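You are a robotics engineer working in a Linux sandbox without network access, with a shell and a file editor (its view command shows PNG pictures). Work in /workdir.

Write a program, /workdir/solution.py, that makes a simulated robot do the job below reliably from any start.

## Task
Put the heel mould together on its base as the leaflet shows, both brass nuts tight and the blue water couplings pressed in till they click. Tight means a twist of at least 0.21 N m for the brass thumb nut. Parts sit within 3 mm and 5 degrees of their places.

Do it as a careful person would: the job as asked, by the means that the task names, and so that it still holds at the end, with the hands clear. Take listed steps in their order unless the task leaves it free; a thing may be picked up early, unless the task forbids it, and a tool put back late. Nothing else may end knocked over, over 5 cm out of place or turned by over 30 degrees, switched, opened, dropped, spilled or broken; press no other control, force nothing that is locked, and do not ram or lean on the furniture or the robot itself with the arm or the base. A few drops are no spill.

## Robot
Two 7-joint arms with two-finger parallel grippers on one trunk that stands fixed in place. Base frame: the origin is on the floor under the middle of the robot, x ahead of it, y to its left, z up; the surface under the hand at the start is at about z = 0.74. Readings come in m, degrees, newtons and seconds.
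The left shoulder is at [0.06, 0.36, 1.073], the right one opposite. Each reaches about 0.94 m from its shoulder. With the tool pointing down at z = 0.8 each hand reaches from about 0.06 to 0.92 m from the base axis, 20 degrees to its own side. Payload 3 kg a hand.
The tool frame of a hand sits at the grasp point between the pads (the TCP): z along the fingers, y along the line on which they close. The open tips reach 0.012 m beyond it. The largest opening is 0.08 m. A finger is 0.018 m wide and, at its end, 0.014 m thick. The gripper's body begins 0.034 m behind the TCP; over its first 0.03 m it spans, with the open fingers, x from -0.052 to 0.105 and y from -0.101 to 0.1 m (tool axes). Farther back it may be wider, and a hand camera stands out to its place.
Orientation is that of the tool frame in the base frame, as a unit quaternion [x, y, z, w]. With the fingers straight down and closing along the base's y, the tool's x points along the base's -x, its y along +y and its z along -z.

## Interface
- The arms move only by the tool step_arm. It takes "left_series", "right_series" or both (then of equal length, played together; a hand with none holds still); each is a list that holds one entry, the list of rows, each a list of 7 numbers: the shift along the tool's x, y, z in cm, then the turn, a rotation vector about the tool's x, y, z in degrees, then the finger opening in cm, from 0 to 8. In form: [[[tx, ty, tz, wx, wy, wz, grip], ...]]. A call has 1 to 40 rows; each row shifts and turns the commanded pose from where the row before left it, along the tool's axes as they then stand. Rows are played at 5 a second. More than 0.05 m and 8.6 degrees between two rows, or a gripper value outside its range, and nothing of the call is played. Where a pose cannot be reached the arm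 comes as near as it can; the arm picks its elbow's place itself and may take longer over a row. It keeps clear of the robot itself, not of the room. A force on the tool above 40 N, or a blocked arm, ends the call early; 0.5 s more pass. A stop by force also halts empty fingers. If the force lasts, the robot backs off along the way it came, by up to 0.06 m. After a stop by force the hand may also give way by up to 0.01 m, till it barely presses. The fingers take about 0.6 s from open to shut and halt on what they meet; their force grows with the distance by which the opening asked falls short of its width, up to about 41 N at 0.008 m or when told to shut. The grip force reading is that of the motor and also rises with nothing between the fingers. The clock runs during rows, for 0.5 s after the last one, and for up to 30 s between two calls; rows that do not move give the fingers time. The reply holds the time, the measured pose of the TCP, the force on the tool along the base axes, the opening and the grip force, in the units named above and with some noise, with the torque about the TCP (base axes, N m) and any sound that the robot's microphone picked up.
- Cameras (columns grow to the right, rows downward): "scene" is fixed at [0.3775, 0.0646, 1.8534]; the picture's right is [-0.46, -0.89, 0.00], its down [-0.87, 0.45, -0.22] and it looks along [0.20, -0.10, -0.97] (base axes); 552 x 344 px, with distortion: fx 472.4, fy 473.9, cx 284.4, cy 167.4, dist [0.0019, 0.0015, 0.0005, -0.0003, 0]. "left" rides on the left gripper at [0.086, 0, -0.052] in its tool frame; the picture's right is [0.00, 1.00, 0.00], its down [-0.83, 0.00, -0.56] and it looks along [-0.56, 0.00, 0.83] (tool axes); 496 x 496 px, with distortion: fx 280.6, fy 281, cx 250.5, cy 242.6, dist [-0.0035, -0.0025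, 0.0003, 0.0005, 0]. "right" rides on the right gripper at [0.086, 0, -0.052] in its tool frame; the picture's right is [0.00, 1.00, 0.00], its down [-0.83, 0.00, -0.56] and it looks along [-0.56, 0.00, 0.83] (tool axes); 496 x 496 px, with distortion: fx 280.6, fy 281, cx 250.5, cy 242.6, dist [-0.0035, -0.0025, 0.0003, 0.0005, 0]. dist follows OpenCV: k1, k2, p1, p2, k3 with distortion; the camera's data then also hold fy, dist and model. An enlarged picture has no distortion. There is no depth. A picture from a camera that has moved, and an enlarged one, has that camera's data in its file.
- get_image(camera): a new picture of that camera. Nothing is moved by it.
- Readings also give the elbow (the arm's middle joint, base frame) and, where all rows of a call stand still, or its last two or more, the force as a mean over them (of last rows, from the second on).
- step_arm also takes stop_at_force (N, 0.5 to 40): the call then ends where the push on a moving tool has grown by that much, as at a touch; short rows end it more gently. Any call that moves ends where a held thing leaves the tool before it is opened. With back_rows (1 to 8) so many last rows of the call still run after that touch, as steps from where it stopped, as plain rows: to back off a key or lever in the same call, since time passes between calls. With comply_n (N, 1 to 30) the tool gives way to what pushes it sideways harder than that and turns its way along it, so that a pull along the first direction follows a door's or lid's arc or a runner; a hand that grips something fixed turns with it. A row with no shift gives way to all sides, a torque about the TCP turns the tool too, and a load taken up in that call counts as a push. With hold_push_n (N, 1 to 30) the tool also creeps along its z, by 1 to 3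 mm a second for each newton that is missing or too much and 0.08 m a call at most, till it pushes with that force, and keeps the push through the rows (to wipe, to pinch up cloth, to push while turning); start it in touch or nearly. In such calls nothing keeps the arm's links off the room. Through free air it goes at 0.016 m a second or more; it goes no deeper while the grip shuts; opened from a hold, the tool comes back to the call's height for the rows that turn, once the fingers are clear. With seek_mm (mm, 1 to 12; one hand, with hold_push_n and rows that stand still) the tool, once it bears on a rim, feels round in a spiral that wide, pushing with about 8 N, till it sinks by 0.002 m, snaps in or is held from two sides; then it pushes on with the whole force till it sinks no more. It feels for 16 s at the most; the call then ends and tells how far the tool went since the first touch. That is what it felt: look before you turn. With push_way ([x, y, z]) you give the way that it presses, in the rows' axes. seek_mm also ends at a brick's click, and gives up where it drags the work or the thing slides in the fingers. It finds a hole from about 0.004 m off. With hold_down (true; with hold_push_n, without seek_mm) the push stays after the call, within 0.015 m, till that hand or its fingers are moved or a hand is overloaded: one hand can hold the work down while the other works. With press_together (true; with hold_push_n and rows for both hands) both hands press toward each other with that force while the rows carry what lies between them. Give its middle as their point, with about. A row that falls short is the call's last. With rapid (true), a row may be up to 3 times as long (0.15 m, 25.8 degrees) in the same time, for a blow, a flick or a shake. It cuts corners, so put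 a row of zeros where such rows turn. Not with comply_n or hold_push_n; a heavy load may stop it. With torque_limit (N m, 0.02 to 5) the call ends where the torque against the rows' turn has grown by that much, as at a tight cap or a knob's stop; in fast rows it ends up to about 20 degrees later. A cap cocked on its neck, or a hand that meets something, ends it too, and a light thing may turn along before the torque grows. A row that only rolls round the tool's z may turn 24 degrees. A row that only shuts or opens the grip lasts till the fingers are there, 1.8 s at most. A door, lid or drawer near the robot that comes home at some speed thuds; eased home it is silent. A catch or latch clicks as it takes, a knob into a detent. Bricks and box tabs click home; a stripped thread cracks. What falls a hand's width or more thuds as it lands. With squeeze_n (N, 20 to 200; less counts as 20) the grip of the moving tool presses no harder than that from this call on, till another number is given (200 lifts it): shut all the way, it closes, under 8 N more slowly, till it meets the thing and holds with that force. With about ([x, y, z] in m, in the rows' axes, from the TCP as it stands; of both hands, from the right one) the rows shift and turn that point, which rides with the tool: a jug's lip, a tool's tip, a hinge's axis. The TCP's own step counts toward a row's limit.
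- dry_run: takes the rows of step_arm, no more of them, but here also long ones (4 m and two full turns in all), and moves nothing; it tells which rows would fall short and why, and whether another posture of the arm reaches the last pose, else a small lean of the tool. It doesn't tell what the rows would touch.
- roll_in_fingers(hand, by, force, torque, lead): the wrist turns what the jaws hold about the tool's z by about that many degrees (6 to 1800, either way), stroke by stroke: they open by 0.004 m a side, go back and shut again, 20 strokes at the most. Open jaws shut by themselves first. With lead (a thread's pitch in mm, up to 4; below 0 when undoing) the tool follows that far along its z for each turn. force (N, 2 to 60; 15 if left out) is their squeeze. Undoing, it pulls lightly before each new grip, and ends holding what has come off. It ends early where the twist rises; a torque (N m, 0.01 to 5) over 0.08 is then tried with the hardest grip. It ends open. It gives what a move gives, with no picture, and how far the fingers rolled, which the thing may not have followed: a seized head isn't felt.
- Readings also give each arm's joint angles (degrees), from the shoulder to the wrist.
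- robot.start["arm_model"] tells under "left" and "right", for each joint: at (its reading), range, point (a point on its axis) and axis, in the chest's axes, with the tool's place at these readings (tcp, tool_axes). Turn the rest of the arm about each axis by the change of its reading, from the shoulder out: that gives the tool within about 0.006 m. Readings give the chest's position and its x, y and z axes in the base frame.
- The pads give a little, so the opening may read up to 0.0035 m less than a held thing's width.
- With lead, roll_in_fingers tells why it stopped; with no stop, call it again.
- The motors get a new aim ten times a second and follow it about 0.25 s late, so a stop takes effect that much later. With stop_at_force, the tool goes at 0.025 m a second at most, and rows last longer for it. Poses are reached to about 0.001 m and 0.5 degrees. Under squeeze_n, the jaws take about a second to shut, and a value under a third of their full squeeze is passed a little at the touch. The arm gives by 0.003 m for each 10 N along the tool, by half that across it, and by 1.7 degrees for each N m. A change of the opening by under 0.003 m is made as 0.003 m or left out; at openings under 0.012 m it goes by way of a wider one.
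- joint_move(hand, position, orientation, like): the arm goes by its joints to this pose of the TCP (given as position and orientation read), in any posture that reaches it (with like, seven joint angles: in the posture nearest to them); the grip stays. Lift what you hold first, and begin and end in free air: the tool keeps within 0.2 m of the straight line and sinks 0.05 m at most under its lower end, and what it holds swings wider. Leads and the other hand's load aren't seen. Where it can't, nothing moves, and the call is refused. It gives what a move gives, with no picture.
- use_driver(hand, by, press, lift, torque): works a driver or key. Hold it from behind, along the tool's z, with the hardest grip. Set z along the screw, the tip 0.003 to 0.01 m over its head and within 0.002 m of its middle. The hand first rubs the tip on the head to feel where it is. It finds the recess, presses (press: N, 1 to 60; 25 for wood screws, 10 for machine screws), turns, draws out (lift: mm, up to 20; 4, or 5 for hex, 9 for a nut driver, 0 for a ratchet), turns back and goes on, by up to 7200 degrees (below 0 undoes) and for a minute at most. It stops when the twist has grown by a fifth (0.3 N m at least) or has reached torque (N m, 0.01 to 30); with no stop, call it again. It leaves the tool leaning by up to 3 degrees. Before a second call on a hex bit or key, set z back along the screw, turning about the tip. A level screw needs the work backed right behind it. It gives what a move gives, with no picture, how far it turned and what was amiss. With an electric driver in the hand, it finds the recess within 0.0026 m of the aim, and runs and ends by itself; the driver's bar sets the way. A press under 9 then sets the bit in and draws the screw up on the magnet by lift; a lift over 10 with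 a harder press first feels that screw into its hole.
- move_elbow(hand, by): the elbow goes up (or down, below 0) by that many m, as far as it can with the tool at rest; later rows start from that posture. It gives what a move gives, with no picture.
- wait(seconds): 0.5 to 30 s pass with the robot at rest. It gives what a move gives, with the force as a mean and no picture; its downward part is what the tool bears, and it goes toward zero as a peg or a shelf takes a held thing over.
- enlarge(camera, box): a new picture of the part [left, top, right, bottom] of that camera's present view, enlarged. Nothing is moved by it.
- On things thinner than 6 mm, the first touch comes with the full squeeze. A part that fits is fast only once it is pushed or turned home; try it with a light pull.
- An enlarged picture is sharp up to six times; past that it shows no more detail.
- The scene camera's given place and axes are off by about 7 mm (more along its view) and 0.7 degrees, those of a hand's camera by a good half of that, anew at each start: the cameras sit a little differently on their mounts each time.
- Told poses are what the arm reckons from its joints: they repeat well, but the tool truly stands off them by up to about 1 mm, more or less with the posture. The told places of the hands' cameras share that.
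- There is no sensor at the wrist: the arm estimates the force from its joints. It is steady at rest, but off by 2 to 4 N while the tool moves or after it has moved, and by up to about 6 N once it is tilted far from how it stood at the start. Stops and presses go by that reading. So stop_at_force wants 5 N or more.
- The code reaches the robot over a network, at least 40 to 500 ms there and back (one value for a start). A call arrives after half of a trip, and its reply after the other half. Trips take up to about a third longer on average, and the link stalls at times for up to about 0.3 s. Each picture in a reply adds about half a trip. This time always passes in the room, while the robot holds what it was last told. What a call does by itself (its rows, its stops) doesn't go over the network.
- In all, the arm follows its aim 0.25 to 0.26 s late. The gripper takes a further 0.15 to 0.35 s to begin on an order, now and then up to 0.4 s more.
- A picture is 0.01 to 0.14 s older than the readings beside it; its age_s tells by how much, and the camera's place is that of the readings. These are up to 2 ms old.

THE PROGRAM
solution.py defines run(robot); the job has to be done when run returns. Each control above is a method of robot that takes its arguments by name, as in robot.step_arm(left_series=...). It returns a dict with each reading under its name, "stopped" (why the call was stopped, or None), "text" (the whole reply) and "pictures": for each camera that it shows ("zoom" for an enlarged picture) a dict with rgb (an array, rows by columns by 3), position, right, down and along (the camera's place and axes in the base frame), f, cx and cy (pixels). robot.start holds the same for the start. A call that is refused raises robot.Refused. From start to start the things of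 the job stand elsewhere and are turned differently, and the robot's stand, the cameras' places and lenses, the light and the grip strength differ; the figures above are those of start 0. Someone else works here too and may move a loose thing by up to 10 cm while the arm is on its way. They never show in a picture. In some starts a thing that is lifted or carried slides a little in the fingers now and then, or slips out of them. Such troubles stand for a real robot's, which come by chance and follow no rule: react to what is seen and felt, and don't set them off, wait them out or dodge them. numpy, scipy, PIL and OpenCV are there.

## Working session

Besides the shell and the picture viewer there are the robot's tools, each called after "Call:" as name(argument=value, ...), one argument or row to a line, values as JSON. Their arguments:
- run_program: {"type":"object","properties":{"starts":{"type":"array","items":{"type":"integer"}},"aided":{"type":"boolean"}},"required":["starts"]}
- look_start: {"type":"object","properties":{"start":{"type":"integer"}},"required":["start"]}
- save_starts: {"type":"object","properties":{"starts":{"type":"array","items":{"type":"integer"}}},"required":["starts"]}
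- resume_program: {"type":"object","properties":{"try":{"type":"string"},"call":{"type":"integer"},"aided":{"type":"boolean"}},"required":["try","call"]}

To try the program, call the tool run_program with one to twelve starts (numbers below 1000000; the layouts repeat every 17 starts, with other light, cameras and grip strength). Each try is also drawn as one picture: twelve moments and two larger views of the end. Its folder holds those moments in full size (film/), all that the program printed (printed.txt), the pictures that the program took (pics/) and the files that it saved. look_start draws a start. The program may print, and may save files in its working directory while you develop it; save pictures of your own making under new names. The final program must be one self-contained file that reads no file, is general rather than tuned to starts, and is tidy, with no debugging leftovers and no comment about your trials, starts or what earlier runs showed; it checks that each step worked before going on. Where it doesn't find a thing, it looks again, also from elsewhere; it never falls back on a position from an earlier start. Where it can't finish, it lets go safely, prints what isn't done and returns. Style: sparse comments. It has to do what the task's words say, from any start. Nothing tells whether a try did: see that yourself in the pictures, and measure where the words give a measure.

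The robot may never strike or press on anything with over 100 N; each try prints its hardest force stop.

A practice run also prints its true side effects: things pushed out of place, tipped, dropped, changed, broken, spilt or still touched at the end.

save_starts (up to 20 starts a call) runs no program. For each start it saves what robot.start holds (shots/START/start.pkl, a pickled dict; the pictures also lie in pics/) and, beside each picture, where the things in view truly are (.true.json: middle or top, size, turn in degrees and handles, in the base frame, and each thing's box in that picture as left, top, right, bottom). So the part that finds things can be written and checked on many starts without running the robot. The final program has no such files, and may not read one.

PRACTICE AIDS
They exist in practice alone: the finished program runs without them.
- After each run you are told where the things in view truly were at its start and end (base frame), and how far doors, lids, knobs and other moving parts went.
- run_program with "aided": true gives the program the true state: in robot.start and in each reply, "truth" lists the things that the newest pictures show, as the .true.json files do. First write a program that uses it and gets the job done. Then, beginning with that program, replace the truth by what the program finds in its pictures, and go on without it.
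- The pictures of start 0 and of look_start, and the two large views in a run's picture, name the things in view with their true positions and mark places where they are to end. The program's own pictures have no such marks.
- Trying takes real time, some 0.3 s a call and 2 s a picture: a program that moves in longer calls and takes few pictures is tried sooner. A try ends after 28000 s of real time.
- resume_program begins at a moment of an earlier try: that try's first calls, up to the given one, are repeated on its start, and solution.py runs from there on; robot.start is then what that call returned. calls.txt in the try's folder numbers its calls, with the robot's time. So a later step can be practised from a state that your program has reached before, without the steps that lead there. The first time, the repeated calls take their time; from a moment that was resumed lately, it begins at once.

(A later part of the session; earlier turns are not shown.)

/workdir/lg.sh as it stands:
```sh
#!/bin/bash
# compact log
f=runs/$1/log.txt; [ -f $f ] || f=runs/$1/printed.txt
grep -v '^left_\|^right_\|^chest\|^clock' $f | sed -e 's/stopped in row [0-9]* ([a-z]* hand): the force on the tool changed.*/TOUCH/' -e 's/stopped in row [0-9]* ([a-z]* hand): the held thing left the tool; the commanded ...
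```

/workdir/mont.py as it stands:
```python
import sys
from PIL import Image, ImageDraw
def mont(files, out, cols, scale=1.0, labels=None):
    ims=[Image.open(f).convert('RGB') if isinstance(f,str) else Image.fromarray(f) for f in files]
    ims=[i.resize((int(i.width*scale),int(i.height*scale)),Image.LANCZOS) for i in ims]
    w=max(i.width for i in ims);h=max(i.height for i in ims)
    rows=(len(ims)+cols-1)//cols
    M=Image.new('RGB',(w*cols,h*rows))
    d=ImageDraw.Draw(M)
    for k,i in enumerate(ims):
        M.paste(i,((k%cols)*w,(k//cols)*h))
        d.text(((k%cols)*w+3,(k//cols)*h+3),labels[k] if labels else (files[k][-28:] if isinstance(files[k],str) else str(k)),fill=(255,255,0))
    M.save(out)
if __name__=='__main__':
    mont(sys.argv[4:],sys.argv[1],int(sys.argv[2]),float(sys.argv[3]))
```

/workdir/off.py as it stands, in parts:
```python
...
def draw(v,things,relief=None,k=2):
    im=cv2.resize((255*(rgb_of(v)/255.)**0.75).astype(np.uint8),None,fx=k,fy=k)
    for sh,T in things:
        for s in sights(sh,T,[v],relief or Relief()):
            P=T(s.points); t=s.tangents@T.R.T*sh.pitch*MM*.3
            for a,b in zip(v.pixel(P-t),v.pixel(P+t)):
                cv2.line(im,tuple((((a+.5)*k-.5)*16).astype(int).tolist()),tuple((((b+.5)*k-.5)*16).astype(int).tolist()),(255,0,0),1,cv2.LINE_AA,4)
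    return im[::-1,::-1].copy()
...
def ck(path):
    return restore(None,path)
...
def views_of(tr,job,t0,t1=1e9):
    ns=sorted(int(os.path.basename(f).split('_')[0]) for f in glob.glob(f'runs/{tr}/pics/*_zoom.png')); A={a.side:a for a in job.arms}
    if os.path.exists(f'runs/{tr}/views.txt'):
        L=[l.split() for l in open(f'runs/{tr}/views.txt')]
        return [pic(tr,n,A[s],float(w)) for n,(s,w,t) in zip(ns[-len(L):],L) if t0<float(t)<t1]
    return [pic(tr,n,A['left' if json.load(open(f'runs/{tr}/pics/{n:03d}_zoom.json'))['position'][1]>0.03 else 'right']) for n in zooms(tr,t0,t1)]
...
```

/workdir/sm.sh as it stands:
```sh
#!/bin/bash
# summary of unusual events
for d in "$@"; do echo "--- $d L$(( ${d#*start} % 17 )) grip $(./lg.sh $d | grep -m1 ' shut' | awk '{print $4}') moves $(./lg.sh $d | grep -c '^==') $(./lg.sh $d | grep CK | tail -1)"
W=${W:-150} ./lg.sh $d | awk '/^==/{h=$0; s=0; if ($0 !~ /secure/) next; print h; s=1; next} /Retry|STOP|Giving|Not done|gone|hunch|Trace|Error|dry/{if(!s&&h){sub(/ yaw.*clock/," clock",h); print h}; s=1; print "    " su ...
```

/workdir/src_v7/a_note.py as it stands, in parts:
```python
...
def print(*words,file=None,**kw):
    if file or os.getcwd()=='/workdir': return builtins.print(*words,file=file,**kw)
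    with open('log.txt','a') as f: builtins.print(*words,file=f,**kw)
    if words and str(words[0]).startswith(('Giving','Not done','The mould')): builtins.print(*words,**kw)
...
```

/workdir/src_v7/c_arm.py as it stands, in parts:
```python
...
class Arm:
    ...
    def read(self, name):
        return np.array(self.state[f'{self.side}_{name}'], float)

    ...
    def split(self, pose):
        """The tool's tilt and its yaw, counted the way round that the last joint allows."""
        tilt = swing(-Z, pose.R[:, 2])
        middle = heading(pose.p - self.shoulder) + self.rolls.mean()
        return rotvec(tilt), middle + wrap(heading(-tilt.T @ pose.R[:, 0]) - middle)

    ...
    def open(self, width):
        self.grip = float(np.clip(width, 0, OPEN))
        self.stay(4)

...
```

Call:
run_program(
  starts=[86,88,89,90,93,95,97,99],
  aided=true,
)

```text
start 86: the program ran to its end; ended at 1111 s after 553 calls; force stops 0; side effects: none; picture: runs/034_start86/film.png
truly, at the start (base frame, m): mould cover plate middle [0.826, 0.101, 0.748], turned -90.0 degrees; core pin middle [0.575, 0.068, 0.758], turned -100.0 degrees; cavity block middle [0.489, 0.31, 0.766], turned -134.0 degrees; cavity block middle [0.775, 0.305, 0.766], turned 63.0 degrees; brass locking block middle [0.5, 0.233, 0.761], turned -124.0 degrees; seat core middle [0.602, 0.322, 0.748], turned -170.0 degrees; guide pillar middle [0.807, 0.419, 0.792], turned -74.0 degrees; copper sprue bush middle [0.751, 0.193, 0.756], turned -45.0 degrees; core pin middle [0.473, 0.046, 0.758], turned 115.0 degrees; cavity block middle [0.47, -0.025, 0.766], turned 83.0 degrees; cavity block middle [0.903, -0.254, 0.766], turned 97.0 degrees; brass locking block middle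 [0.608, 0.019, 0.761], turned 119.0 degrees; seat core middle [0.601, -0.102, 0.748], turned -89.0 degrees; guide pillar middle [0.826, -0.116, 0.792], turned -103.0 degrees; copper sprue bush middle [0.563, -0.246, 0.756], turned 158.0 degrees; brass thumb nut middle [0.585, 0.219, 0.749], turned 100.0 degrees
truly, at the end (base frame, m): 
The mould has its plate
Not done: thumb nut at +128 mm, thumb nut at -128 mm, sprue bush at +32 mm, sprue bush at -32 mm, water coupling at +64 mm, water coupling at -64 mm

start 88: the program ran to its end; ended at 1390 s after 758 calls; force stops 0; side effects: none; picture: runs/034_start88/film.png
truly, at the start (base frame, m): mould cover plate middle [0.815, 0.008, 0.748], turned -93.0 degrees; core pin middle [0.561, -0.031, 0.758], turned -137.0 degrees; cavity block middle [0.425, 0.291, 0.766], turned -131.0 degrees; cavity block middle [0.573, 0.119, 0.766], turned -79.0 degrees; brass locking block middle [0.47, 0.126, 0.761], turned 15.0 degrees; seat core middle [0.579, 0.037, 0.748], turned 137.0 degrees; guide pillar middle [0.876, 0.312, 0.792], turned -69.0 degrees; copper sprue bush middle [0.789, 0.21, 0.756], turned 166.0 degrees; core pin middle [0.608, -0.06, 0.758], turned 156.0 degrees; cavity block middle [0.478, -0.019, 0.766], turned -145.0 degrees; cavity block middle [0.58, -0.195, 0.766], turned 133.0 degrees; brass locking block middle [0.749, -0.065, 0.761], turned 14.0 degrees; seat core middle [0.547, -0.096, 0.748], turned 167.0 degrees; guide pillar middle [0.835, -0.255, 0.792], turned -87.0 degrees; copper sprue bush middle [0.841, -0.348, 0.756], turned 107.0 degrees; brass thumb nut middle [0.462, -0.189, 0.749], turned 135.0 degrees
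truly, at the end (base frame, m): mould cover plate middle [0.685, 0.006, 0.831], turned 90.0 degrees; core pin middle [0.685, -0.027, 0.764], turned -135.0 degrees; cavity block middle [0.685, 0.052, 0.786], turned 90.0 degrees; cavity block middle [0.685, -0.041, 0.786], turned -90.0 degrees; brass locking block middle [0.685, 0.073, 0.781], turned 90.0 degrees; seat core middle [0.685, 0.037, 0.815], turned 135.0 degrees; guide pillar middle [0.685, 0.102, 0.794], turned -131.0 degrees; copper sprue bush middle [0.828, 0.255, 0.757], turned 111.0 degrees; core pin middle [0.685, 0.038, 0.764], turned 63.0 degrees; cavity block middle [0.685, 0.023, 0.786], turned -90.0 degrees; brass locking block middle [0.685, -0.063, 0.781], turned 90.0 degrees; seat core middle [0.685, -0.026, 0.815], turned -42.0 degrees; guide pillar middle [0.685, -0.09, 0.794], turned -122.0 degrees; copper sprue bush middle [0.841, -0.348, 0.756], turned 107.0 degrees; brass thumb nut middle [0.462, -0.189, 0.749], turned 135.0 degrees; water coupling middle [0.386, 0.061, 0.749], turned 178.0 degrees
The mould has its plate
Not done: thumb nut at +128 mm, thumb nut at -128 mm, sprue bush at +32 mm, sprue bush at -32 mm, water coupling at +64 mm, water coupling at -64 mm

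start 89: the program ran to its end; ended at 782 s after 515 calls; force stops 0; side effects: none; picture: runs/034_start89/film.png
truly, at the start (base frame, m): mould cover plate middle [0.826, 0.102, 0.748], turned -93.0 degrees; core pin middle [0.699, -0.142, 0.758], turned -66.0 degrees; cavity block middle [0.618, 0.277, 0.766], turned 40.0 degrees; cavity block middle [0.548, 0.067, 0.766], turned -98.0 degrees; brass locking block middle [0.606, 0.116, 0.761], turned -2.0 degrees; seat core middle [0.524, 0.25, 0.748], turned -88.0 degrees; guide pillar middle [0.815, 0.335, 0.792], turned -90.0 degrees; copper sprue bush middle [0.71, 0.375, 0.756], turned 59.0 degrees; core pin middle [0.479, 0.18, 0.758], turned -57.0 degrees; cavity block middle [0.632, -0.173, 0.766], turned 6.0 degrees; cavity block middle [0.564, -0.197, 0.766], turned 10.0 degrees; brass locking block middle [0.577, -0.28, 0.761], turned -117.0 degrees; seat core middle [0.474, -0.102, 0.748], turned 55.0 degrees; guide pillar middle [0.831, -0.218, 0.792], turned -61.0 degrees; copper sprue bush middle [0.738, -0.006, 0.756], turned -17.0 degrees; brass thumb nut middle [0.752, 0.237, 0.749], turned -7.0 degrees
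truly, at the end (base frame, m): mould cover plate middle [0.601, 0.126, 0.759], turned -84.0 degrees; core pin middle [0.699, -0.142, 0.758], turned -66.0 degrees; cavity block middle [0.62, 0.277, 0.766], turned 41.0 degrees; cavity block middle [0.548, 0.067, 0.766], turned -98.0 degrees; brass locking block middle [0.578, 0.114, 0.747], turned 36.0 degrees; seat core middle [0.525, 0.25, 0.748], turned -88.0 degrees; guide pillar middle [0.815, 0.335, 0.792], turned -90.0 degrees; copper sprue bush middle [0.71, 0.375, 0.756], turned 59.0 degrees; core pin middle [0.479, 0.18, 0.758], turned -57.0 degrees; cavity block middle [0.632, -0.173, 0.766], turned 6.0 degrees; cavity block middle [0.564, -0.197, 0.766], turned 10.0 degrees; brass locking block middle [0.577, -0.28, 0.761], turned -117.0 degrees; seat core middle [0.474, -0.102, 0.748], turned 55.0 degrees; guide pillar middle [0.831, -0.218, 0.792], turned -61.0 degrees; copper sprue bush middle [0.401, -0.021, 0.756], turned -16.0 degrees; brass thumb nut middle [0.396, 0.079, 0.749], turned -8.0 degrees
Giving up: the cover plate is not to be found
Not done: core pin at +32 mm, core pin at -32 mm, cavity block at +18 mm, cavity block at -18 mm, cavity block at +47 mm, cavity block at -47 mm, locking block at +69 mm, locking block at -69 mm, seat core at +32 mm, seat core at -32 mm, guide pillar at +96 mm, guide pillar at -96 mm, cover plate, thumb nut at +128 mm, thumb nut at -128 mm, sprue bush at +32 mm, sprue bush at -32 mm, water coupling at +64 mm, water coupling at -64 mm

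start 90: the program ran to its end; ended at 832 s after 526 calls; force stops 0; side effects: none; picture: runs/034_start90/film.png
truly, at the start (base frame, m): mould cover plate middle [0.772, -0.116, 0.748], turned -87.0 degrees; core pin middle [0.547, -0.097, 0.758], turned 161.0 degrees; cavity block middle [0.487, -0.03, 0.766], turned -82.0 degrees; cavity block middle [0.419, -0.117, 0.766], turned 109.0 degrees; brass locking block middle [0.556, 0.058, 0.761], turned -78.0 degrees; seat core middle [0.454, 0.049, 0.748], turned -152.0 degrees; guide pillar middle [0.695, 0.169, 0.792], turned -90.0 degrees; copper sprue bush middle [0.856, 0.133, 0.756], turned -9.0 degrees; core pin middle [0.678, 0.097, 0.758], turned -26.0 degrees; cavity block middle [0.425, -0.335, 0.766], turned -27.0 degrees; cavity block middle [0.506, -0.339, 0.766], turned -45.0 degrees; brass locking block middle [0.701, -0.292, 0.761], turned 157.0 degrees; seat core middle [0.504, -0.206, 0.748], turned -34.0 degrees; guide pillar middle [0.705, -0.468, 0.792], turned -110.0 degrees; copper sprue bush middle [0.564, -0.338, 0.756], turned 90.0 degrees; brass thumb nut middle [0.79, 0.109, 0.749], turned -74.0 degrees
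truly, at the end (base frame, m): mould cover plate middle [0.636, -0.145, 0.831], turned 90.0 degrees; cavity block middle [0.635, -0.127, 0.786], turned -90.0 degrees; cavity block middle [0.635, -0.098, 0.786], turned 90.0 degrees; brass locking block middle [0.635, -0.213, 0.781], turned -90.0 degrees; seat core middle [0.634, -0.113, 0.815], turned -152.0 degrees; guide pillar middle [0.635, -0.241, 0.794], turned 104.0 degrees; copper sprue bush middle [0.856, 0.133, 0.756], turned -9.0 degrees; core pin middle [0.635, -0.177, 0.764], turned -86.0 degrees; cavity block middle [0.635, -0.192, 0.786], turned -90.0 degrees; cavity block middle [0.635, -0.163, 0.786], turned 90.0 degrees; brass locking block middle [0.635, -0.077, 0.781], turned 90.0 degrees; seat core middle [0.635, -0.176, 0.815], turned -106.0 degrees; guide pillar middle [0.635, -0.049, 0.794], turned 150.0 degrees; copper sprue bush middle [0.564, -0.338, 0.756], turned 90.0 degrees; brass thumb nut middle [0.79, 0.109, 0.749], turned -74.0 degrees; water coupling middle [0.795, 0.198, 0.748], turned 124.0 degrees
The mould has its plate
Not done: thumb nut at +128 mm, thumb nut at -128 mm, sprue bush at +32 mm, sprue bush at -32 mm, water coupling at +64 mm, water coupling at -64 mm

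start 93: the program ran to its end; ended at 1228 s after 580 calls; force stops 0; side effects: none; picture: runs/034_start93/film.png
truly, at the start (base frame, m): mould cover plate middle [0.776, -0.067, 0.748], turned -88.0 degrees; core pin middle [0.715, -0.076, 0.758], turned 78.0 degrees; cavity block middle [0.399, -0.022, 0.766], turned -62.0 degrees; cavity block middle [0.612, 0.188, 0.766], turned 110.0 degrees; brass locking block middle [0.516, 0.204, 0.761], turned 140.0 degrees; seat core middle [0.316, 0.083, 0.748], turned -2.0 degrees; guide pillar middle [0.831, 0.235, 0.792], turned -93.0 degrees; copper sprue bush middle [0.633, -0.011, 0.762], turned -88.0 degrees; core pin middle [0.703, -0.177, 0.758], turned -59.0 degrees; cavity block middle [0.453, -0.155, 0.766], turned -54.0 degrees; cavity block middle [0.854, -0.359, 0.766], turned -100.0 degrees; brass locking block middle [0.71, -0.253, 0.761], turned 78.0 degrees; seat core middle [0.353, -0.212, 0.748], turned -114.0 degrees; guide pillar middle [0.732, -0.316, 0.792], turned -95.0 degrees; copper sprue bush middle [0.755, -0.395, 0.756], turned 17.0 degrees; brass thumb nut middle [0.494, 0.127, 0.749], turned -131.0 degrees
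truly, at the end (base frame, m): mould cover plate middle [0.636, -0.045, 0.83], turned -90.0 degrees; core pin middle [0.635, -0.012, 0.764], turned 146.0 degrees; cavity block middle [0.635, -0.027, 0.786], turned -90.0 degrees; cavity block middle [0.635, -0.062, 0.786], turned 90.0 degrees; brass locking block middle [0.635, 0.023, 0.781], turned 90.0 degrees; seat core middle [0.635, -0.013, 0.815], turned 135.0 degrees; guide pillar middle [0.635, 0.051, 0.794], turned -165.0 degrees; copper sprue bush middle [0.416, 0.079, 0.756], turned 122.0 degrees; core pin middle [0.635, -0.077, 0.764], turned -57.0 degrees; cavity block middle [0.635, -0.092, 0.786], turned -90.0 degrees; cavity block middle [0.635, 0.002, 0.786], turned 90.0 degrees; brass locking block middle [0.635, -0.113, 0.781], turned 90.0 degrees; seat core middle [0.635, -0.078, 0.815], turned -114.0 degrees; guide pillar middle [0.635, -0.141, 0.794], turned -120.0 degrees; copper sprue bush middle [0.755, -0.395, 0.756], turned 17.0 degrees; brass thumb nut middle [0.494, 0.127, 0.749], turned -131.0 degrees
The mould has its plate
Not done: thumb nut at +128 mm, thumb nut at -128 mm, sprue bush at +32 mm, sprue bush at -32 mm, water coupling at +64 mm, water coupling at -64 mm

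start 95: the program crashed; ended at 2760 s after 1242 calls; force stops 0; side effects: none; picture: runs/034_start95/film.png
truly, at the start (base frame, m): mould cover plate middle [0.759, -0.021, 0.748], turned -91.0 degrees; core pin middle [0.608, -0.301, 0.758], turned 5.0 degrees; cavity block middle [0.532, -0.04, 0.766], turned -66.0 degrees; cavity block middle [0.379, 0.2, 0.766], turned 43.0 degrees; brass locking block middle [0.504, -0.146, 0.761], turned -166.0 degrees; seat core middle [0.463, 0.143, 0.748], turned 64.0 degrees; guide pillar middle [0.772, 0.196, 0.792], turned -107.0 degrees; copper sprue bush middle [0.54, 0.069, 0.756], turned -90.0 degrees; core pin middle [0.698, 0.035, 0.758], turned 3.0 degrees; cavity block middle [0.446, -0.197, 0.766], turned -177.0 degrees; cavity block middle [0.756, -0.215, 0.766], turned -84.0 degrees; brass locking block middle [0.381, -0.17, 0.761], turned 166.0 degrees; seat core middle [0.58, -0.373, 0.748], turned -97.0 degrees; guide pillar middle [0.777, -0.317, 0.792], turned -104.0 degrees; copper sprue bush middle [0.766, -0.38, 0.756], turned -12.0 degrees; brass thumb nut middle [0.793, 0.296, 0.749], turned 50.0 degrees
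truly, at the end (base frame, m): mould cover plate middle [0.404, -0.138, 0.748], turned -33.0 degrees; cavity block middle [0.635, -0.027, 0.786], turned -90.0 degrees; cavity block middle [0.635, 0.002, 0.786], turned 90.0 degrees; brass locking block middle [0.635, -0.113, 0.781], turned 90.0 degrees; seat core middle [0.636, -0.077, 0.815], turned 16.0 degrees; guide pillar middle [0.635, 0.051, 0.794], turned 179.0 degrees; copper sprue bush middle [0.54, 0.069, 0.756], turned -90.0 degrees; core pin middle [0.635, -0.077, 0.764], turned -178.0 degrees; cavity block middle [0.635, -0.092, 0.786], turned -90.0 degrees; cavity block middle [0.635, -0.063, 0.786], turned 90.0 degrees; brass locking block middle [0.635, 0.023, 0.781], turned 90.0 degrees; seat core middle [0.634, -0.012, 0.815], turned -160.0 degrees; guide pillar middle [0.564, -0.137, 0.759], turned -83.0 degrees; copper sprue bush middle [0.766, -0.38, 0.756], turned -12.0 degrees; brass thumb nut middle [0.793, 0.296, 0.749], turned 50.0 degrees; water coupling middle [0.863, 0.22, 0.748], turned 109.0 degrees
dev time cap

start 97: the program ran to its end; ended at 1149 s after 607 calls; force stops 0; side effects: none; picture: runs/034_start97/film.png
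truly, at the start (base frame, m): mould cover plate middle [0.76, -0.045, 0.748], turned -90.0 degrees; core pin middle [0.766, 0.145, 0.758], turned -90.0 degrees; cavity block middle [0.541, 0.143, 0.766], turned 99.0 degrees; cavity block middle [0.658, 0.148, 0.766], turned -110.0 degrees; brass locking block middle [0.596, 0.214, 0.761], turned -179.0 degrees; seat core middle [0.411, -0.081, 0.748], turned 58.0 degrees; guide pillar middle [0.843, 0.237, 0.792], turned -81.0 degrees; copper sprue bush middle [0.583, 0.032, 0.756], turned 123.0 degrees; core pin middle [0.442, 0.084, 0.758], turned 16.0 degrees; cavity block middle [0.452, -0.336, 0.766], turned 136.0 degrees; cavity block middle [0.555, -0.244, 0.766], turned 85.0 degrees; brass locking block middle [0.884, -0.341, 0.761], turned -108.0 degrees; seat core middle [0.422, -0.226, 0.748], turned -24.0 degrees; guide pillar middle [0.716, -0.317, 0.792], turned -61.0 degrees; copper sprue bush middle [0.813, -0.435, 0.756], turned 163.0 degrees; brass thumb nut middle [0.698, -0.133, 0.749], turned 100.0 degrees
truly, at the end (base frame, m): 
The mould has its plate
Not done: thumb nut at +128 mm, thumb nut at -128 mm, sprue bush at +32 mm, sprue bush at -32 mm, water coupling at +64 mm, water coupling at -64 mm

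start 99: the program ran to its end; ended at 1658 s after 918 calls; force stops 0; side effects: none; picture: runs/034_start99/film.png
truly, at the start (base frame, m): mould cover plate middle [0.768, 0.106, 0.748], turned -92.0 degrees; core pin middle [0.55, 0.186, 0.758], turned 61.0 degrees; cavity block middle [0.338, 0.277, 0.766], turned -14.0 degrees; cavity block middle [0.676, 0.238, 0.766], turned 92.0 degrees; brass locking block middle [0.837, 0.359, 0.761], turned -12.0 degrees; seat core middle [0.591, 0.282, 0.748], turned -110.0 degrees; guide pillar middle [0.768, 0.367, 0.792], turned -90.0 degrees; copper sprue bush middle [0.539, 0.144, 0.756], turned -86.0 degrees; core pin middle [0.478, 0.001, 0.758], turned -161.0 degrees; cavity block middle [0.523, -0.104, 0.766], turned 83.0 degrees; cavity block middle [0.829, -0.28, 0.766], turned 119.0 degrees; brass locking block middle [0.554, 0.002, 0.761], turned -40.0 degrees; seat core middle [0.607, -0.153, 0.748], turned 81.0 degrees; guide pillar middle [0.732, -0.255, 0.792], turned -99.0 degrees; copper sprue bush middle [0.797, -0.148, 0.756], turned -163.0 degrees; brass thumb nut middle [0.527, 0.264, 0.749], turned -15.0 degrees
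truly, at the end (base frame, m): mould cover plate middle [0.541, 0.008, 0.748], turned -94.0 degrees; core pin middle [0.635, 0.022, 0.764], turned 91.0 degrees; cavity block middle [0.635, 0.008, 0.786], turned -90.0 degrees; cavity block middle [0.635, 0.073, 0.786], turned -90.0 degrees; brass locking block middle [0.635, -0.013, 0.781], turned 90.0 degrees; seat core middle [0.635, 0.086, 0.815], turned -81.0 degrees; guide pillar middle [0.635, 0.151, 0.794], turned -135.0 degrees; copper sprue bush middle [0.411, 0.217, 0.757], turned 118.0 degrees; core pin middle [0.635, 0.087, 0.764], turned -160.0 degrees; cavity block middle [0.635, 0.102, 0.786], turned 90.0 degrees; cavity block middle [0.635, 0.037, 0.786], turned 90.0 degrees; brass locking block middle [0.635, 0.123, 0.781], turned -90.0 degrees; seat core middle [0.636, 0.023, 0.815], turned -54.0 degrees; guide pillar middle [0.635, -0.041, 0.794], turned -119.0 degrees; copper sprue bush middle [0.797, -0.148, 0.756], turned -163.0 degrees; brass thumb nut middle [0.527, 0.264, 0.749], turned -15.0 degrees
Giving up: the cover plate is not to be found
Not done: cover plate, thumb nut at +128 mm, thumb nut at -128 mm, sprue bush at +32 mm, sprue bush at -32 mm, water coupling at +64 mm, water coupling at -64 mm
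```

```bash
cd /workdir; for s in 89 99 95; do N=22 ./sm.sh 034_start$s; done; ./lg.sh 034_start89 | grep 'large cover' | sort -k9,9 -n -r | awk '{$1=$1};1' | sort -t']' -k2 | awk '{print $NF, $0}' | sort -n -r | head -8;  ./lg.sh 034_start99 | grep -A400 'INJECT Retry False' | grep 'large cover' | awk '{print $NF, $0}' | sort -n -r | head -8
```

```text
--- 034_start89 L4 grip 36.0 moves 5 CK ck_600.2.pkl real 721
== cover plate [0.781 0.102 0.748] to [0.396 0.258 0.74 ] left 5.88 clock 278.3
    INJECT Retry True [0.667 0.15 0.877] 0.0 299.4
    Retrying: the cover plate slipped out
    Giving up: the cover plate is not to be found
    Not done: core pin at +32 mm, core pin at -32 mm, cavity block at +18 mm, cavity block at -18 mm, cavity block at +47 mm, cavity b
--- 034_start99 L14 grip 41.4 moves 18 CK ck_1430.4.pkl real 1365
== cover plate [0.73 0.105 0.748] to [0.348 -0.298 0.74 ] left 4.38 clock 271.9
    INJECT Retry True [0.402 -0.24 0.878] 0.0 296.5
    Retrying: the cover plate slipped out
== cavity block [0.347 -0.023 0.766] to cavity block at +18 mm left 1.03 clock 447.3
    Retrying: the cavity block is not where it was
== cover plate [0.39 -0.248 0.747] to cover plate left 2.28 clock 944.9
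    INJECT Retry False [0.586 -0.006 0.909] 0.0 968.0
    Retrying: the cover plate slipped out
    gone sprue bush [0.539 0.144 0.756]
    Retrying: no grip is found on the cover plate
    Giving up: the cover plate is not to be found
    Not done: cover plate, thumb nut at +128 mm, thumb nut at -128 mm, sprue bush at +32 mm, sprue bush at -32 mm, water coupling at +
--- 034_start95 L10 grip 35.3 moves 36 CK ck_2759.4.pkl real 3775
== cover plate [0.732 -0.021 0.748] to [0.31 -0.08 0.74] left 5.93 clock 237.4
    INJECT Retry True [0.425 -0.062 0.881] 0.0 268.6
    Retrying: the cover plate slipped out
== core pin [0.461 0.028 0.758] to core pin at -32 mm right 2.07 clock 371.9
    Retrying: the core pin lies otherwise than thought
== core pin [0.476 0.026 0.748] to [0.353 -0.084 0.748] right 14.44 clock 396.6
    Retrying: the core pin lies otherwise than thought
== core pin [0.373 -0.077 0.748] to [0.373 -0.075 0.742] left 12.95 clock 458.7
    Retrying: there is no room for the left forearm
== cavity block [0.379 0.2 0.766] to cavity block at +47 mm left 3.45 clock 745.3
    Retrying: the cavity block lies otherwise than thought
== seat core [0.463 0.143 0.749] to seat core at -32 mm left 2.91 clock 946.9
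    Retrying: something is in the way of the seat core
== seat core [0.465 0.144 0.748] to seat core at -32 mm left 2.99 clock 963.7
    Retrying: something is in the way of the seat core
== seat core [0.465 0.143 0.748] to seat core at -32 mm left 3.03 clock 974.7
    Retrying: there is no room for the left forearm
== seat core [0.464 0.144 0.748] to seat core at -32 mm left 3.12 clock 985.7
    Retrying: something is in the way of the seat core
== seat core [0.465 0.143 0.748] to seat core at -32 mm left 3.14 clock 996.7
    Retrying: something is in the way of the seat core
== seat core [0.465 0.143 0.748] to seat core at -32 mm right 3.75 clock 1012.2
25.44 large cover plate [0.7808 0.1017 0.7401] 0.0 0.06 0.83 1.0 25.44
25.13 large cover plate [0.7808 0.1016 0.74 ] 180.0 0.0 0.82 0.99 25.13
11.29 large cover plate [0.8252 0.1024 0.7405] 176.79 0.17 0.64 0.98 11.29
10.56 large cover plate [0.9057 0.1194 0.74 ] -0.29 0.05 0.75 0.98 10.56
10.55 large cover plate [0.9055 0.1251 0.7401] -0.26 0.03 0.72 0.97 10.55
10.32 large cover plate [0.8249 0.1024 0.74 ] -3.41 0.0 0.6 0.98 10.32
9.05 large cover plate [0.9866 0.2819 0.7401] 113.29 0.0 0.62 0.86 9.05
8.92 large cover plate [0.9057 0.1248 0.7398] -0.33 0.05 0.7 0.97 8.92
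17.85  large cover plate [0.5404 0.0075 0.7422] 176.23 0.03 0.67 0.96 17.85
16.64  large cover plate [0.5395 0.0074 0.7409] 176.14 0.02 0.61 0.96 16.64
10.94  large cover plate [0.5403 0.0076 0.7425] 176.02 0.27 0.61 0.95 10.94
10.02  large cover plate [0.5402 0.0074 0.7423] 175.95 0.32 0.58 0.95 10.02
10.0  large cover plate [0.5414 0.0074 0.7405] 175.92 0.03 0.45 0.96 10.0
9.94  large cover plate [0.5414 0.007 0.7428] 175.9 0.26 0.61 0.96 9.94
9.56  large cover plate [0.8554 -0.0153 0.74 ] -0.27 0.06 0.66 0.99 9.56
9.42  large cover plate [0.8554 -0.0157 0.74 ] -0.32 0.07 0.65 0.99 9.42
```

```bash
cd /workdir; cat > t13.py <<'EOF'
exec(open('off.py').read())
ims=[]
for tr in sys.argv[1:]:
    t=[float(l.split()[-1]) for l in open(f'runs/{tr}/log.txt') if 'INJECT' in l][-1]
    c=sorted((float(f.split('ck_')[1][:-4]) for f in glob.glob(f'runs/{tr}/ck_*.pkl')))
    c=[x for x in c if x>=t-1][0]; job=ck(f'{tr}/ck_{c}.pkl'); views=views_of(tr,job,t,t+60); print(tr,c,len(views))
    ims.append(np.hstack([draw(v,[],k=1) for v in views[:3]]))
w=max(i.shape[1] for i in ims)
cv2.imwrite('v/a.png',np.vstack([np.pad(i,((0,0),(0,w-i.shape[1]),(0,0))) for i in ims])[...,::-1])
EOF
python3 t13.py 034_start89 034_start99 034_start95
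```

```text
034_start89 299.4 26
034_start99 968.0 7
034_start95 268.6 5
```

View /workdir/v/a.png

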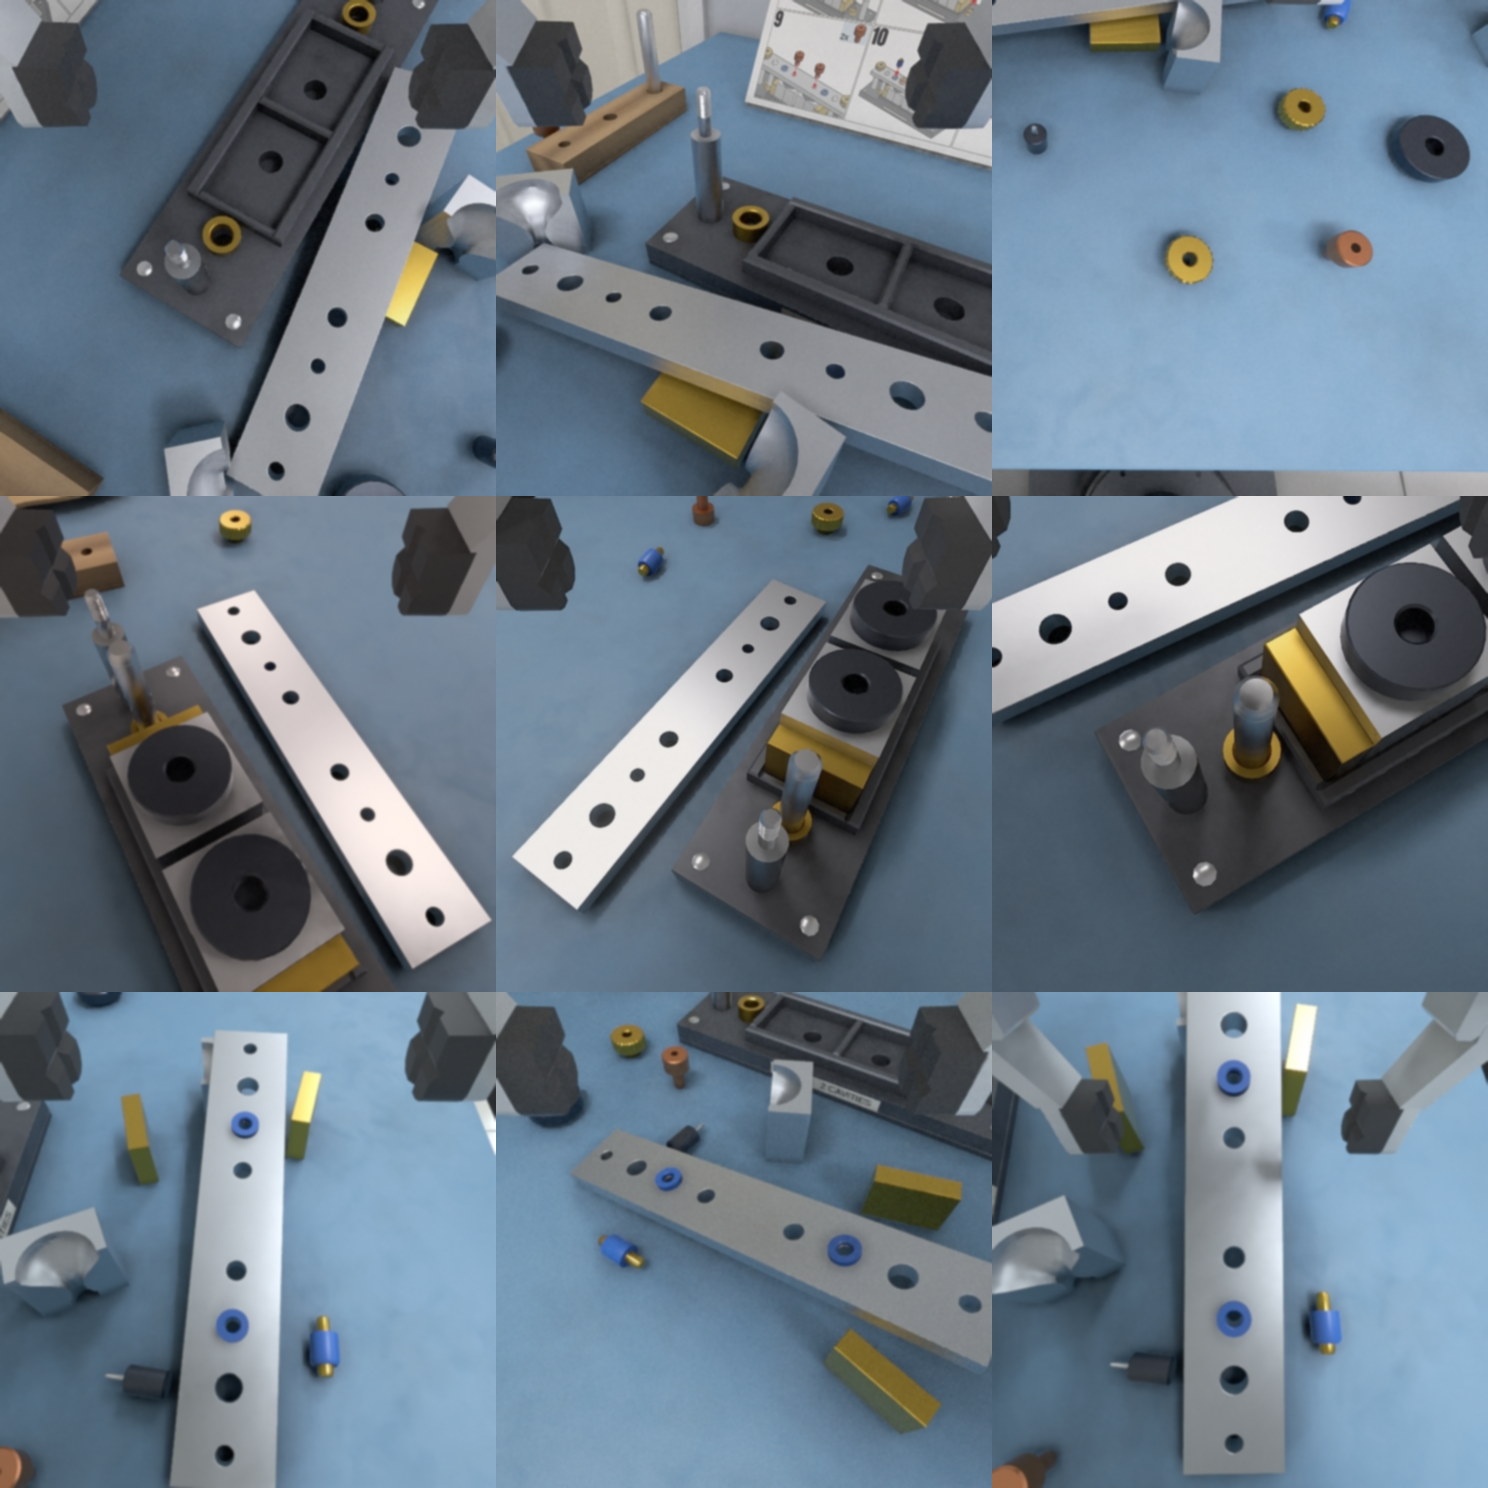

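```bash
cd /workdir; W=150 ./lg.sh 034_start95 | grep -v ' large \| no \|review\|socket' | awk '/clock 946.9/{p=1} p' | head -48; echo ....; N=90 ./sm.sh 034_start95 | tail -n +23 | cut -c1-130
```

```text
== seat core [0.463 0.143 0.749] to seat core at -32 mm left 2.91 yaw 45 lean 30 z 22.1 > yaw 45 lean 30 z 88.7 clock 946.9
 s062 confirm 0.85 0.98 14.43 1.32 0.01
 lower [0.3 -0.3 8.4] [0.7 -0.9 2.1] TOUCH
Retrying: something is in the way of the seat core
CK ck_963.7.pkl real 1036
== seat core [0.465 0.144 0.748] to seat core at -32 mm left 2.99 yaw 15 lean 30 z 22.1 > yaw 75 lean 30 z 88.7 clock 963.7
 s063 confirm 0.83 0.98 13.98 0.35 0.01
 lower [-0.5 -0.3 8.7] [-1.3 0.2 1.1] TOUCH
Retrying: something is in the way of the seat core
CK ck_974.7.pkl real 1043
== seat core [0.465 0.143 0.748] to seat core at -32 mm left 3.03 yaw -135 lean -20 z 22.3 > yaw -90 lean -20 z 88.9 clock 974.7
 s064 confirm 0.96 0.98 15.92 0.43 0.01
CK ck_985.7.pkl real 1049
== seat core [0.464 0.144 0.748] to seat core at -32 mm left 3.12 yaw -165 lean -30 z 22.1 > yaw -120 lean -30 z 88.7 clock 985.7
 s065 confirm 0.96 0.99 16.11 0.2 0.01
 lower [0.8 -0.7 8.7] [0. 0.5 1.6] TOUCH
Retrying: something is in the way of the seat core
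CK ck_996.7.pkl real 1055
== seat core [0.465 0.143 0.748] to seat core at -32 mm left 3.14 yaw -15 lean 30 z 22.1 > yaw -120 lean 30 z 88.7 clock 996.7
 s066 confirm 0.85 0.98 14.29 0.21 0.01
 lower [1.2 -1. 4.5] [-0.9 -2.4 10. ] None 
Retrying: something is in the way of the seat core
CK ck_1012.2.pkl real 1064
== seat core [0.465 0.143 0.748] to seat core at -32 mm right 3.75 yaw -45 lean 35 z 21.9 > yaw -45 lean 35 z 88.5 clock 1012.2
 s067 confirm 0.94 0.97 15.68 1.65 0.0
CK ck_1026.2.pkl real 1072
== seat core [0.466 0.144 0.748] to seat core at -32 mm right 3.92 yaw 150 lean -30 z 22.1 > yaw 105 lean -30 z 88.7 clock 1026.2
 s068 confirm 0.93 0.98 15.37 0.56 0.01
 lower [1.6 -0.7 1.6] [-0.5 -3.9 4.8] None 
 shut 47.4 48.0 34.7
 s069 in hand 0.9 1 [-0.9 -1. -0.1] [-0. 0.1 0. ]
 s070 host 0.75 [1. -0.6 -0.2]
 lower [0.1 0.4 -0.4] [-0.4 -1.4 -1.2] None 
 lower [0.4 0.1 0.3] [0.6 -2.6 0.8] None 
 s071 seated [0.88 0.84 0.8 ] [1.1 0.1 -0.1] True
CK ck_1065.1.pkl real 1097
== guide pillar [0.772 0.196 0.793] to guide pillar at +96 mm left 0.09 yaw 15 lean 0 z 88.7 > yaw -58 lean 0 z 89.6 clock 1065.1
 s072 confirm 0.82 0.92 8.38 0.4 0.21
 lower [0. 0.8 -1.2] [-1.1 0.2 0. ] None 
 shut 13.9 13.81 34.9
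 s073 in hand 0.82 1 [0.3 -0.1 0.3] [-0.1 0.1 0. ]
 s074 host 0.71 [-0.8 -0.4 -0.2]
 lower [-0.5 -0. 0.2] [0.2 -2. -0.9] None 
 lower [0.3 0.4 0.5] [-1.8 -0.4 4.2] None 
 s075 seated [0.85 0.81 0.78] [-0.5 -0.3 0.2] True
CK ck_1109.1.pkl real 1125
== guide pillar [0.777 -0.317 0.793] to guide pillar at -96 mm right 0.1 yaw 75 lean 0 z 92.0 > yaw 59 lean 0 z 92.5 clock 1109.1
 s076 confirm 0.83 0.92 8.65 0.7 0.21
....
== seat core [0.465 0.143 0.748] to seat core at -32 mm right 3.75 clock 1012.2
    Retrying: there is no room for the right forearm
== guide pillar [0.777 -0.317 0.793] to guide pillar at -96 mm right 0.1 clock 1109.1
     STOP SLIP 0.0 [0.634 -0.141 0.905] 
    Retrying: the guide pillar slipped out
    Retrying: no grip is found on the guide pillar
== guide pillar [0.574 0.26 0.747] to [0.503 -0.094 0.747] left 12.43 clock 1349.2
    Retrying: the guide pillar is not where it was
    gone cover plate [0.374 0.098 0.883]
    hunch guide pillar [0.578 0.238 0.747] 1.84
    hunch guide pillar [0.425 0.165 0.747] 1.45
    hunch guide pillar [0.404 0.154 0.747] 1.41
    hunch guide pillar [0.386 0.189 0.747] 1.4
== guide pillar [0.43 0.201 0.764] to [0.412 -0.114 0.747] right 13.34 clock 1645.0
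    Retrying: the guide pillar is not where it was
    hunch guide pillar [0.434 0.23 0.752] 0.3
    hunch guide pillar [0.468 0.18 0.768] 0.27
    hunch guide pillar [0.474 0.232 0.768] 0.02
    hunch guide pillar [0.382 0.156 0.768] -0.09
== guide pillar [0.776 0.108 0.747] to [0.416 -0.136 0.747] left 11.38 clock 2060.7
    Retrying: the guide pillar is not where it was
    hunch guide pillar [0.767 0.237 0.747] 3.08
    hunch guide pillar [0.726 0.168 0.747] 3.32
    hunch guide pillar [0.738 0.245 0.747] 2.76
    hunch guide pillar [0.682 0.084 0.752] -0.49
== guide pillar [0.608 0.197 0.747] to [0.37 0.172 0.747] left 11.25 clock 2524.5
    Retrying: the guide pillar is not where it was
== guide pillar [0.702 -0.434 0.747] to [0.446 0.114 0.747] right 25.25 clock 2567.5
    Retrying: the guide pillar is not where it was
    hunch guide pillar [0.697 -0.566 0.747] 1.57
    hunch guide pillar [0.534 -0.48 0.747] 1.7
    hunch guide pillar [0.674 -0.488 0.752] 1.28
```

```bash
cd /workdir; W=150 ./lg.sh 034_start95 | grep -n 'cover plate' | grep -v 'large.* -[0-9.]*$' | head -20; echo; W=150 ./lg.sh 034_start95 | awk '/INJECT/{p=1} p' | grep -v ' no \|review\|socket' | head -30; W=150 ./lg.sh 034_start95 | awk '/clock 1109.1/{p=1} p' | grep -v ' no \|review\|large' | head -40
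```

```text
8: large cover plate [0.7592 -0.021 0.7405] -0.48 0.1 0.71 0.99 12.26
9:found cover plate
10: large cover plate [0.7591 -0.021 0.74 ] -0.48 0.0 0.69 0.99 11.74
11: large cover plate [0.8535 0.0067 0.7401] 1.78 0.04 0.66 0.97 7.59
12: large cover plate [0.8524 -0.1333 0.74 ] 3.06 0.01 0.3 0.99 2.44
77: large cover plate [0.7317 -0.0207 0.7402] 0.09 0.05 0.74 0.99 22.18
78:found cover plate
79: large cover plate [0.7317 -0.0207 0.74 ] 0.09 0.0 0.73 0.99 21.94
80: large cover plate [0.8543 -0.022 0.7401] 3.02 0.01 0.52 0.95 6.71
81: large cover plate [0.8215 0.4315 0.74 ] 168.22 0.01 0.47 0.69 5.03
86:== cover plate [0.732 -0.021 0.748] to [0.31 -0.08 0.74] left 5.93 yaw -90 lean 0 z 16.8 > yaw -90 lean -0 z 16.8 clock 237.4
93:Retrying: the cover plate slipped out
95: large cover plate [0.4292 -0.065 0.772 ] 176.95 11.78 0.77 0.99 21.71
96:found cover plate
97: large cover plate [0.4272 -0.0658 0.7402] 176.09 0.04 0.28 0.79 0.19
102:== cover plate [0.429 -0.063 0.78 ] to [0.366 0.093 0.883] left 4.33 yaw -93 lean 20 z 43.5 > yaw -138 lean -58 z 145.3 clock 282.7
378: review cover plate [0.07]
379:gone cover plate [0.374 0.098 0.883]
380: large cover plate [0.48 0.2117 0.7439] 117.23 0.2 0.66 0.96 12.99
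381:found cover plate

INJECT Retry True [0.425 -0.062 0.881] 0.0 268.6
Retrying: the cover plate slipped out
CK ck_268.6.pkl real 412
 large cover plate [0.4292 -0.065 0.772 ] 176.95 11.78 0.77 0.99 21.71
found cover plate
 large cover plate [0.4272 -0.0658 0.7402] 176.09 0.04 0.28 0.79 0.19
 large cover plate [0.6172 -0.0378 0.74 ] 176.62 0.0 0.33 0.26 -4.13
 large cover plate [0.4414 -0.1546 0.7399] -0.83 0.02 0.15 0.75 -4.47
CK ck_282.7.pkl real 424
== cover plate [0.429 -0.063 0.78 ] to [0.366 0.093 0.883] left 4.33 yaw -93 lean 20 z 43.5 > yaw -138 lean -58 z 145.3 clock 282.7
 s009 confirm 0.91 0.99 23.5 1.8 0.31
 lower [0.7 -0.1 -0.3] [-2.1 0.6 -0.3] None 
 shut 51.8 52.0 35.1
 s010 in hand 0.86 1 [-0.4 0.2 0.2] [0.1 0.3 -0.1]
 lower [1.1 -0.1 -0.1] [0.6 -1.9 3.3] None 
 s011 confirm 0.89 0.92 14.29 1.55 0.04
CK ck_327.1.pkl real 470
== core pin [0.609 -0.301 0.758] to core pin at +32 mm right 1.93 yaw 30 lean 0 z 29.4 > yaw 30 lean -0 z 35.4 clock 327.1
 s012 confirm 0.91 0.94 9.65 0.62 0.01
 lower [0.2 -0. -0.6] [-0.6 -0.5 0.4] None 
 shut 14.6 15.8 34.9
 elbow right 20.11
 elbow now 16.6 [0.4 0. -0.6]
 s013 in hand 0.87 1 [-0.4 -0.7 0.6] [-0.2 -0.2 -0. ]
 s014 host 0.81 [0.5 -0.2 0.1]
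 lower [0.3 0.6 0.2] [-0.1 -0.8 -0.1] None 
 lower [-0. -0.2 -0.4] [0.2 0.3 1.2] None 
 s015 seated [0.9 0.85 0.81] [0.1 -0.5 -0.2] True
CK ck_371.9.pkl real 511
== core pin [0.461 0.028 0.758] to core pin at -32 mm right 2.07 yaw -165 lean 0 z 29.4 > yaw -30 lean -0 z 35.4 clock 371.9
== guide pillar [0.777 -0.317 0.793] to guide pillar at -96 mm right 0.1 yaw 75 lean 0 z 92.0 > yaw 59 lean 0 z 92.5 clock 1109.1
 s076 confirm 0.83 0.92 8.65 0.7 0.21
 lower [0.4 -0.5 0.5] [0. -0.4 -0.4] None 
 shut 13.3 14.0 34.8
 STOP SLIP 0.0 [0.634 -0.141 0.905] 
Retrying: the guide pillar slipped out
CK ck_1134.7.pkl real 1139
 socket guide pillar [0.778 -0.317 0.744] None None 0 0 -9
 socket guide pillar [0.661 -0.287 0.744] None None 0 0 -9
 socket guide pillar [0.772 0.196 0.745] None None 0 0 -9
 socket guide pillar [0.657 0.231 0.745] None None 0 0 -9
 socket guide pillar [0.636 -0.141 0.746] None None 0 0 -9
 socket guide pillar [0.778 -0.317 0.744] None None 0 0 -9
 socket guide pillar [0.661 -0.287 0.744] None None 0 0 -9
 socket guide pillar [0.772 0.196 0.745] None None 0 0 -9
 socket guide pillar [0.657 0.231 0.745] None None 0 0 -9
 socket guide pillar [0.778 -0.317 0.744] None None 0 0 -9
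 socket guide pillar [0.661 -0.287 0.744] None None 0 0 -9
 socket guide pillar [0.772 0.196 0.745] None None 0 0 -9
 socket guide pillar [0.657 0.231 0.745] None None 0 0 -9
found guide pillar [0.5646 -0.024 0.7471] 90 0.69 0.78 2.94 0.04 1
CK ck_1243.3.pkl real 1680
CK ck_1243.3.pkl real 1684
 socket guide pillar [0.778 -0.317 0.744] None None 0 0 -9
 socket guide pillar [0.661 -0.287 0.744] None None 0 0 -9
 socket guide pillar [0.772 0.196 0.745] None None 0 0 -9
 socket guide pillar [0.657 0.231 0.745] None None 0 0 -9
 socket guide pillar [0.778 -0.317 0.744] None None 0 0 -9
 socket guide pillar [0.661 -0.287 0.744] None None 0 0 -9
 socket guide pillar [0.772 0.196 0.745] None None 0 0 -9
 socket guide pillar [0.657 0.231 0.745] None None 0 0 -9
found guide pillar [0.5651 -0.0235 0.7471] 90 0.68 0.76 2.47 0.04 1
CK ck_1302.1.pkl real 1745
CK ck_1302.1.pkl real 1749
 socket guide pillar [0.778 -0.317 0.744] None None 0 0 -9
 socket guide pillar [0.661 -0.287 0.744] None None 0 0 -9
 socket guide pillar [0.772 0.196 0.745] None None 0 0 -9
 socket guide pillar [0.657 0.231 0.745] None None 0 0 -9
found guide pillar [0.5743 0.2596 0.7471] 90 0.61 0.96 5.51 0.31 0
CK ck_1349.2.pkl real 1783
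```

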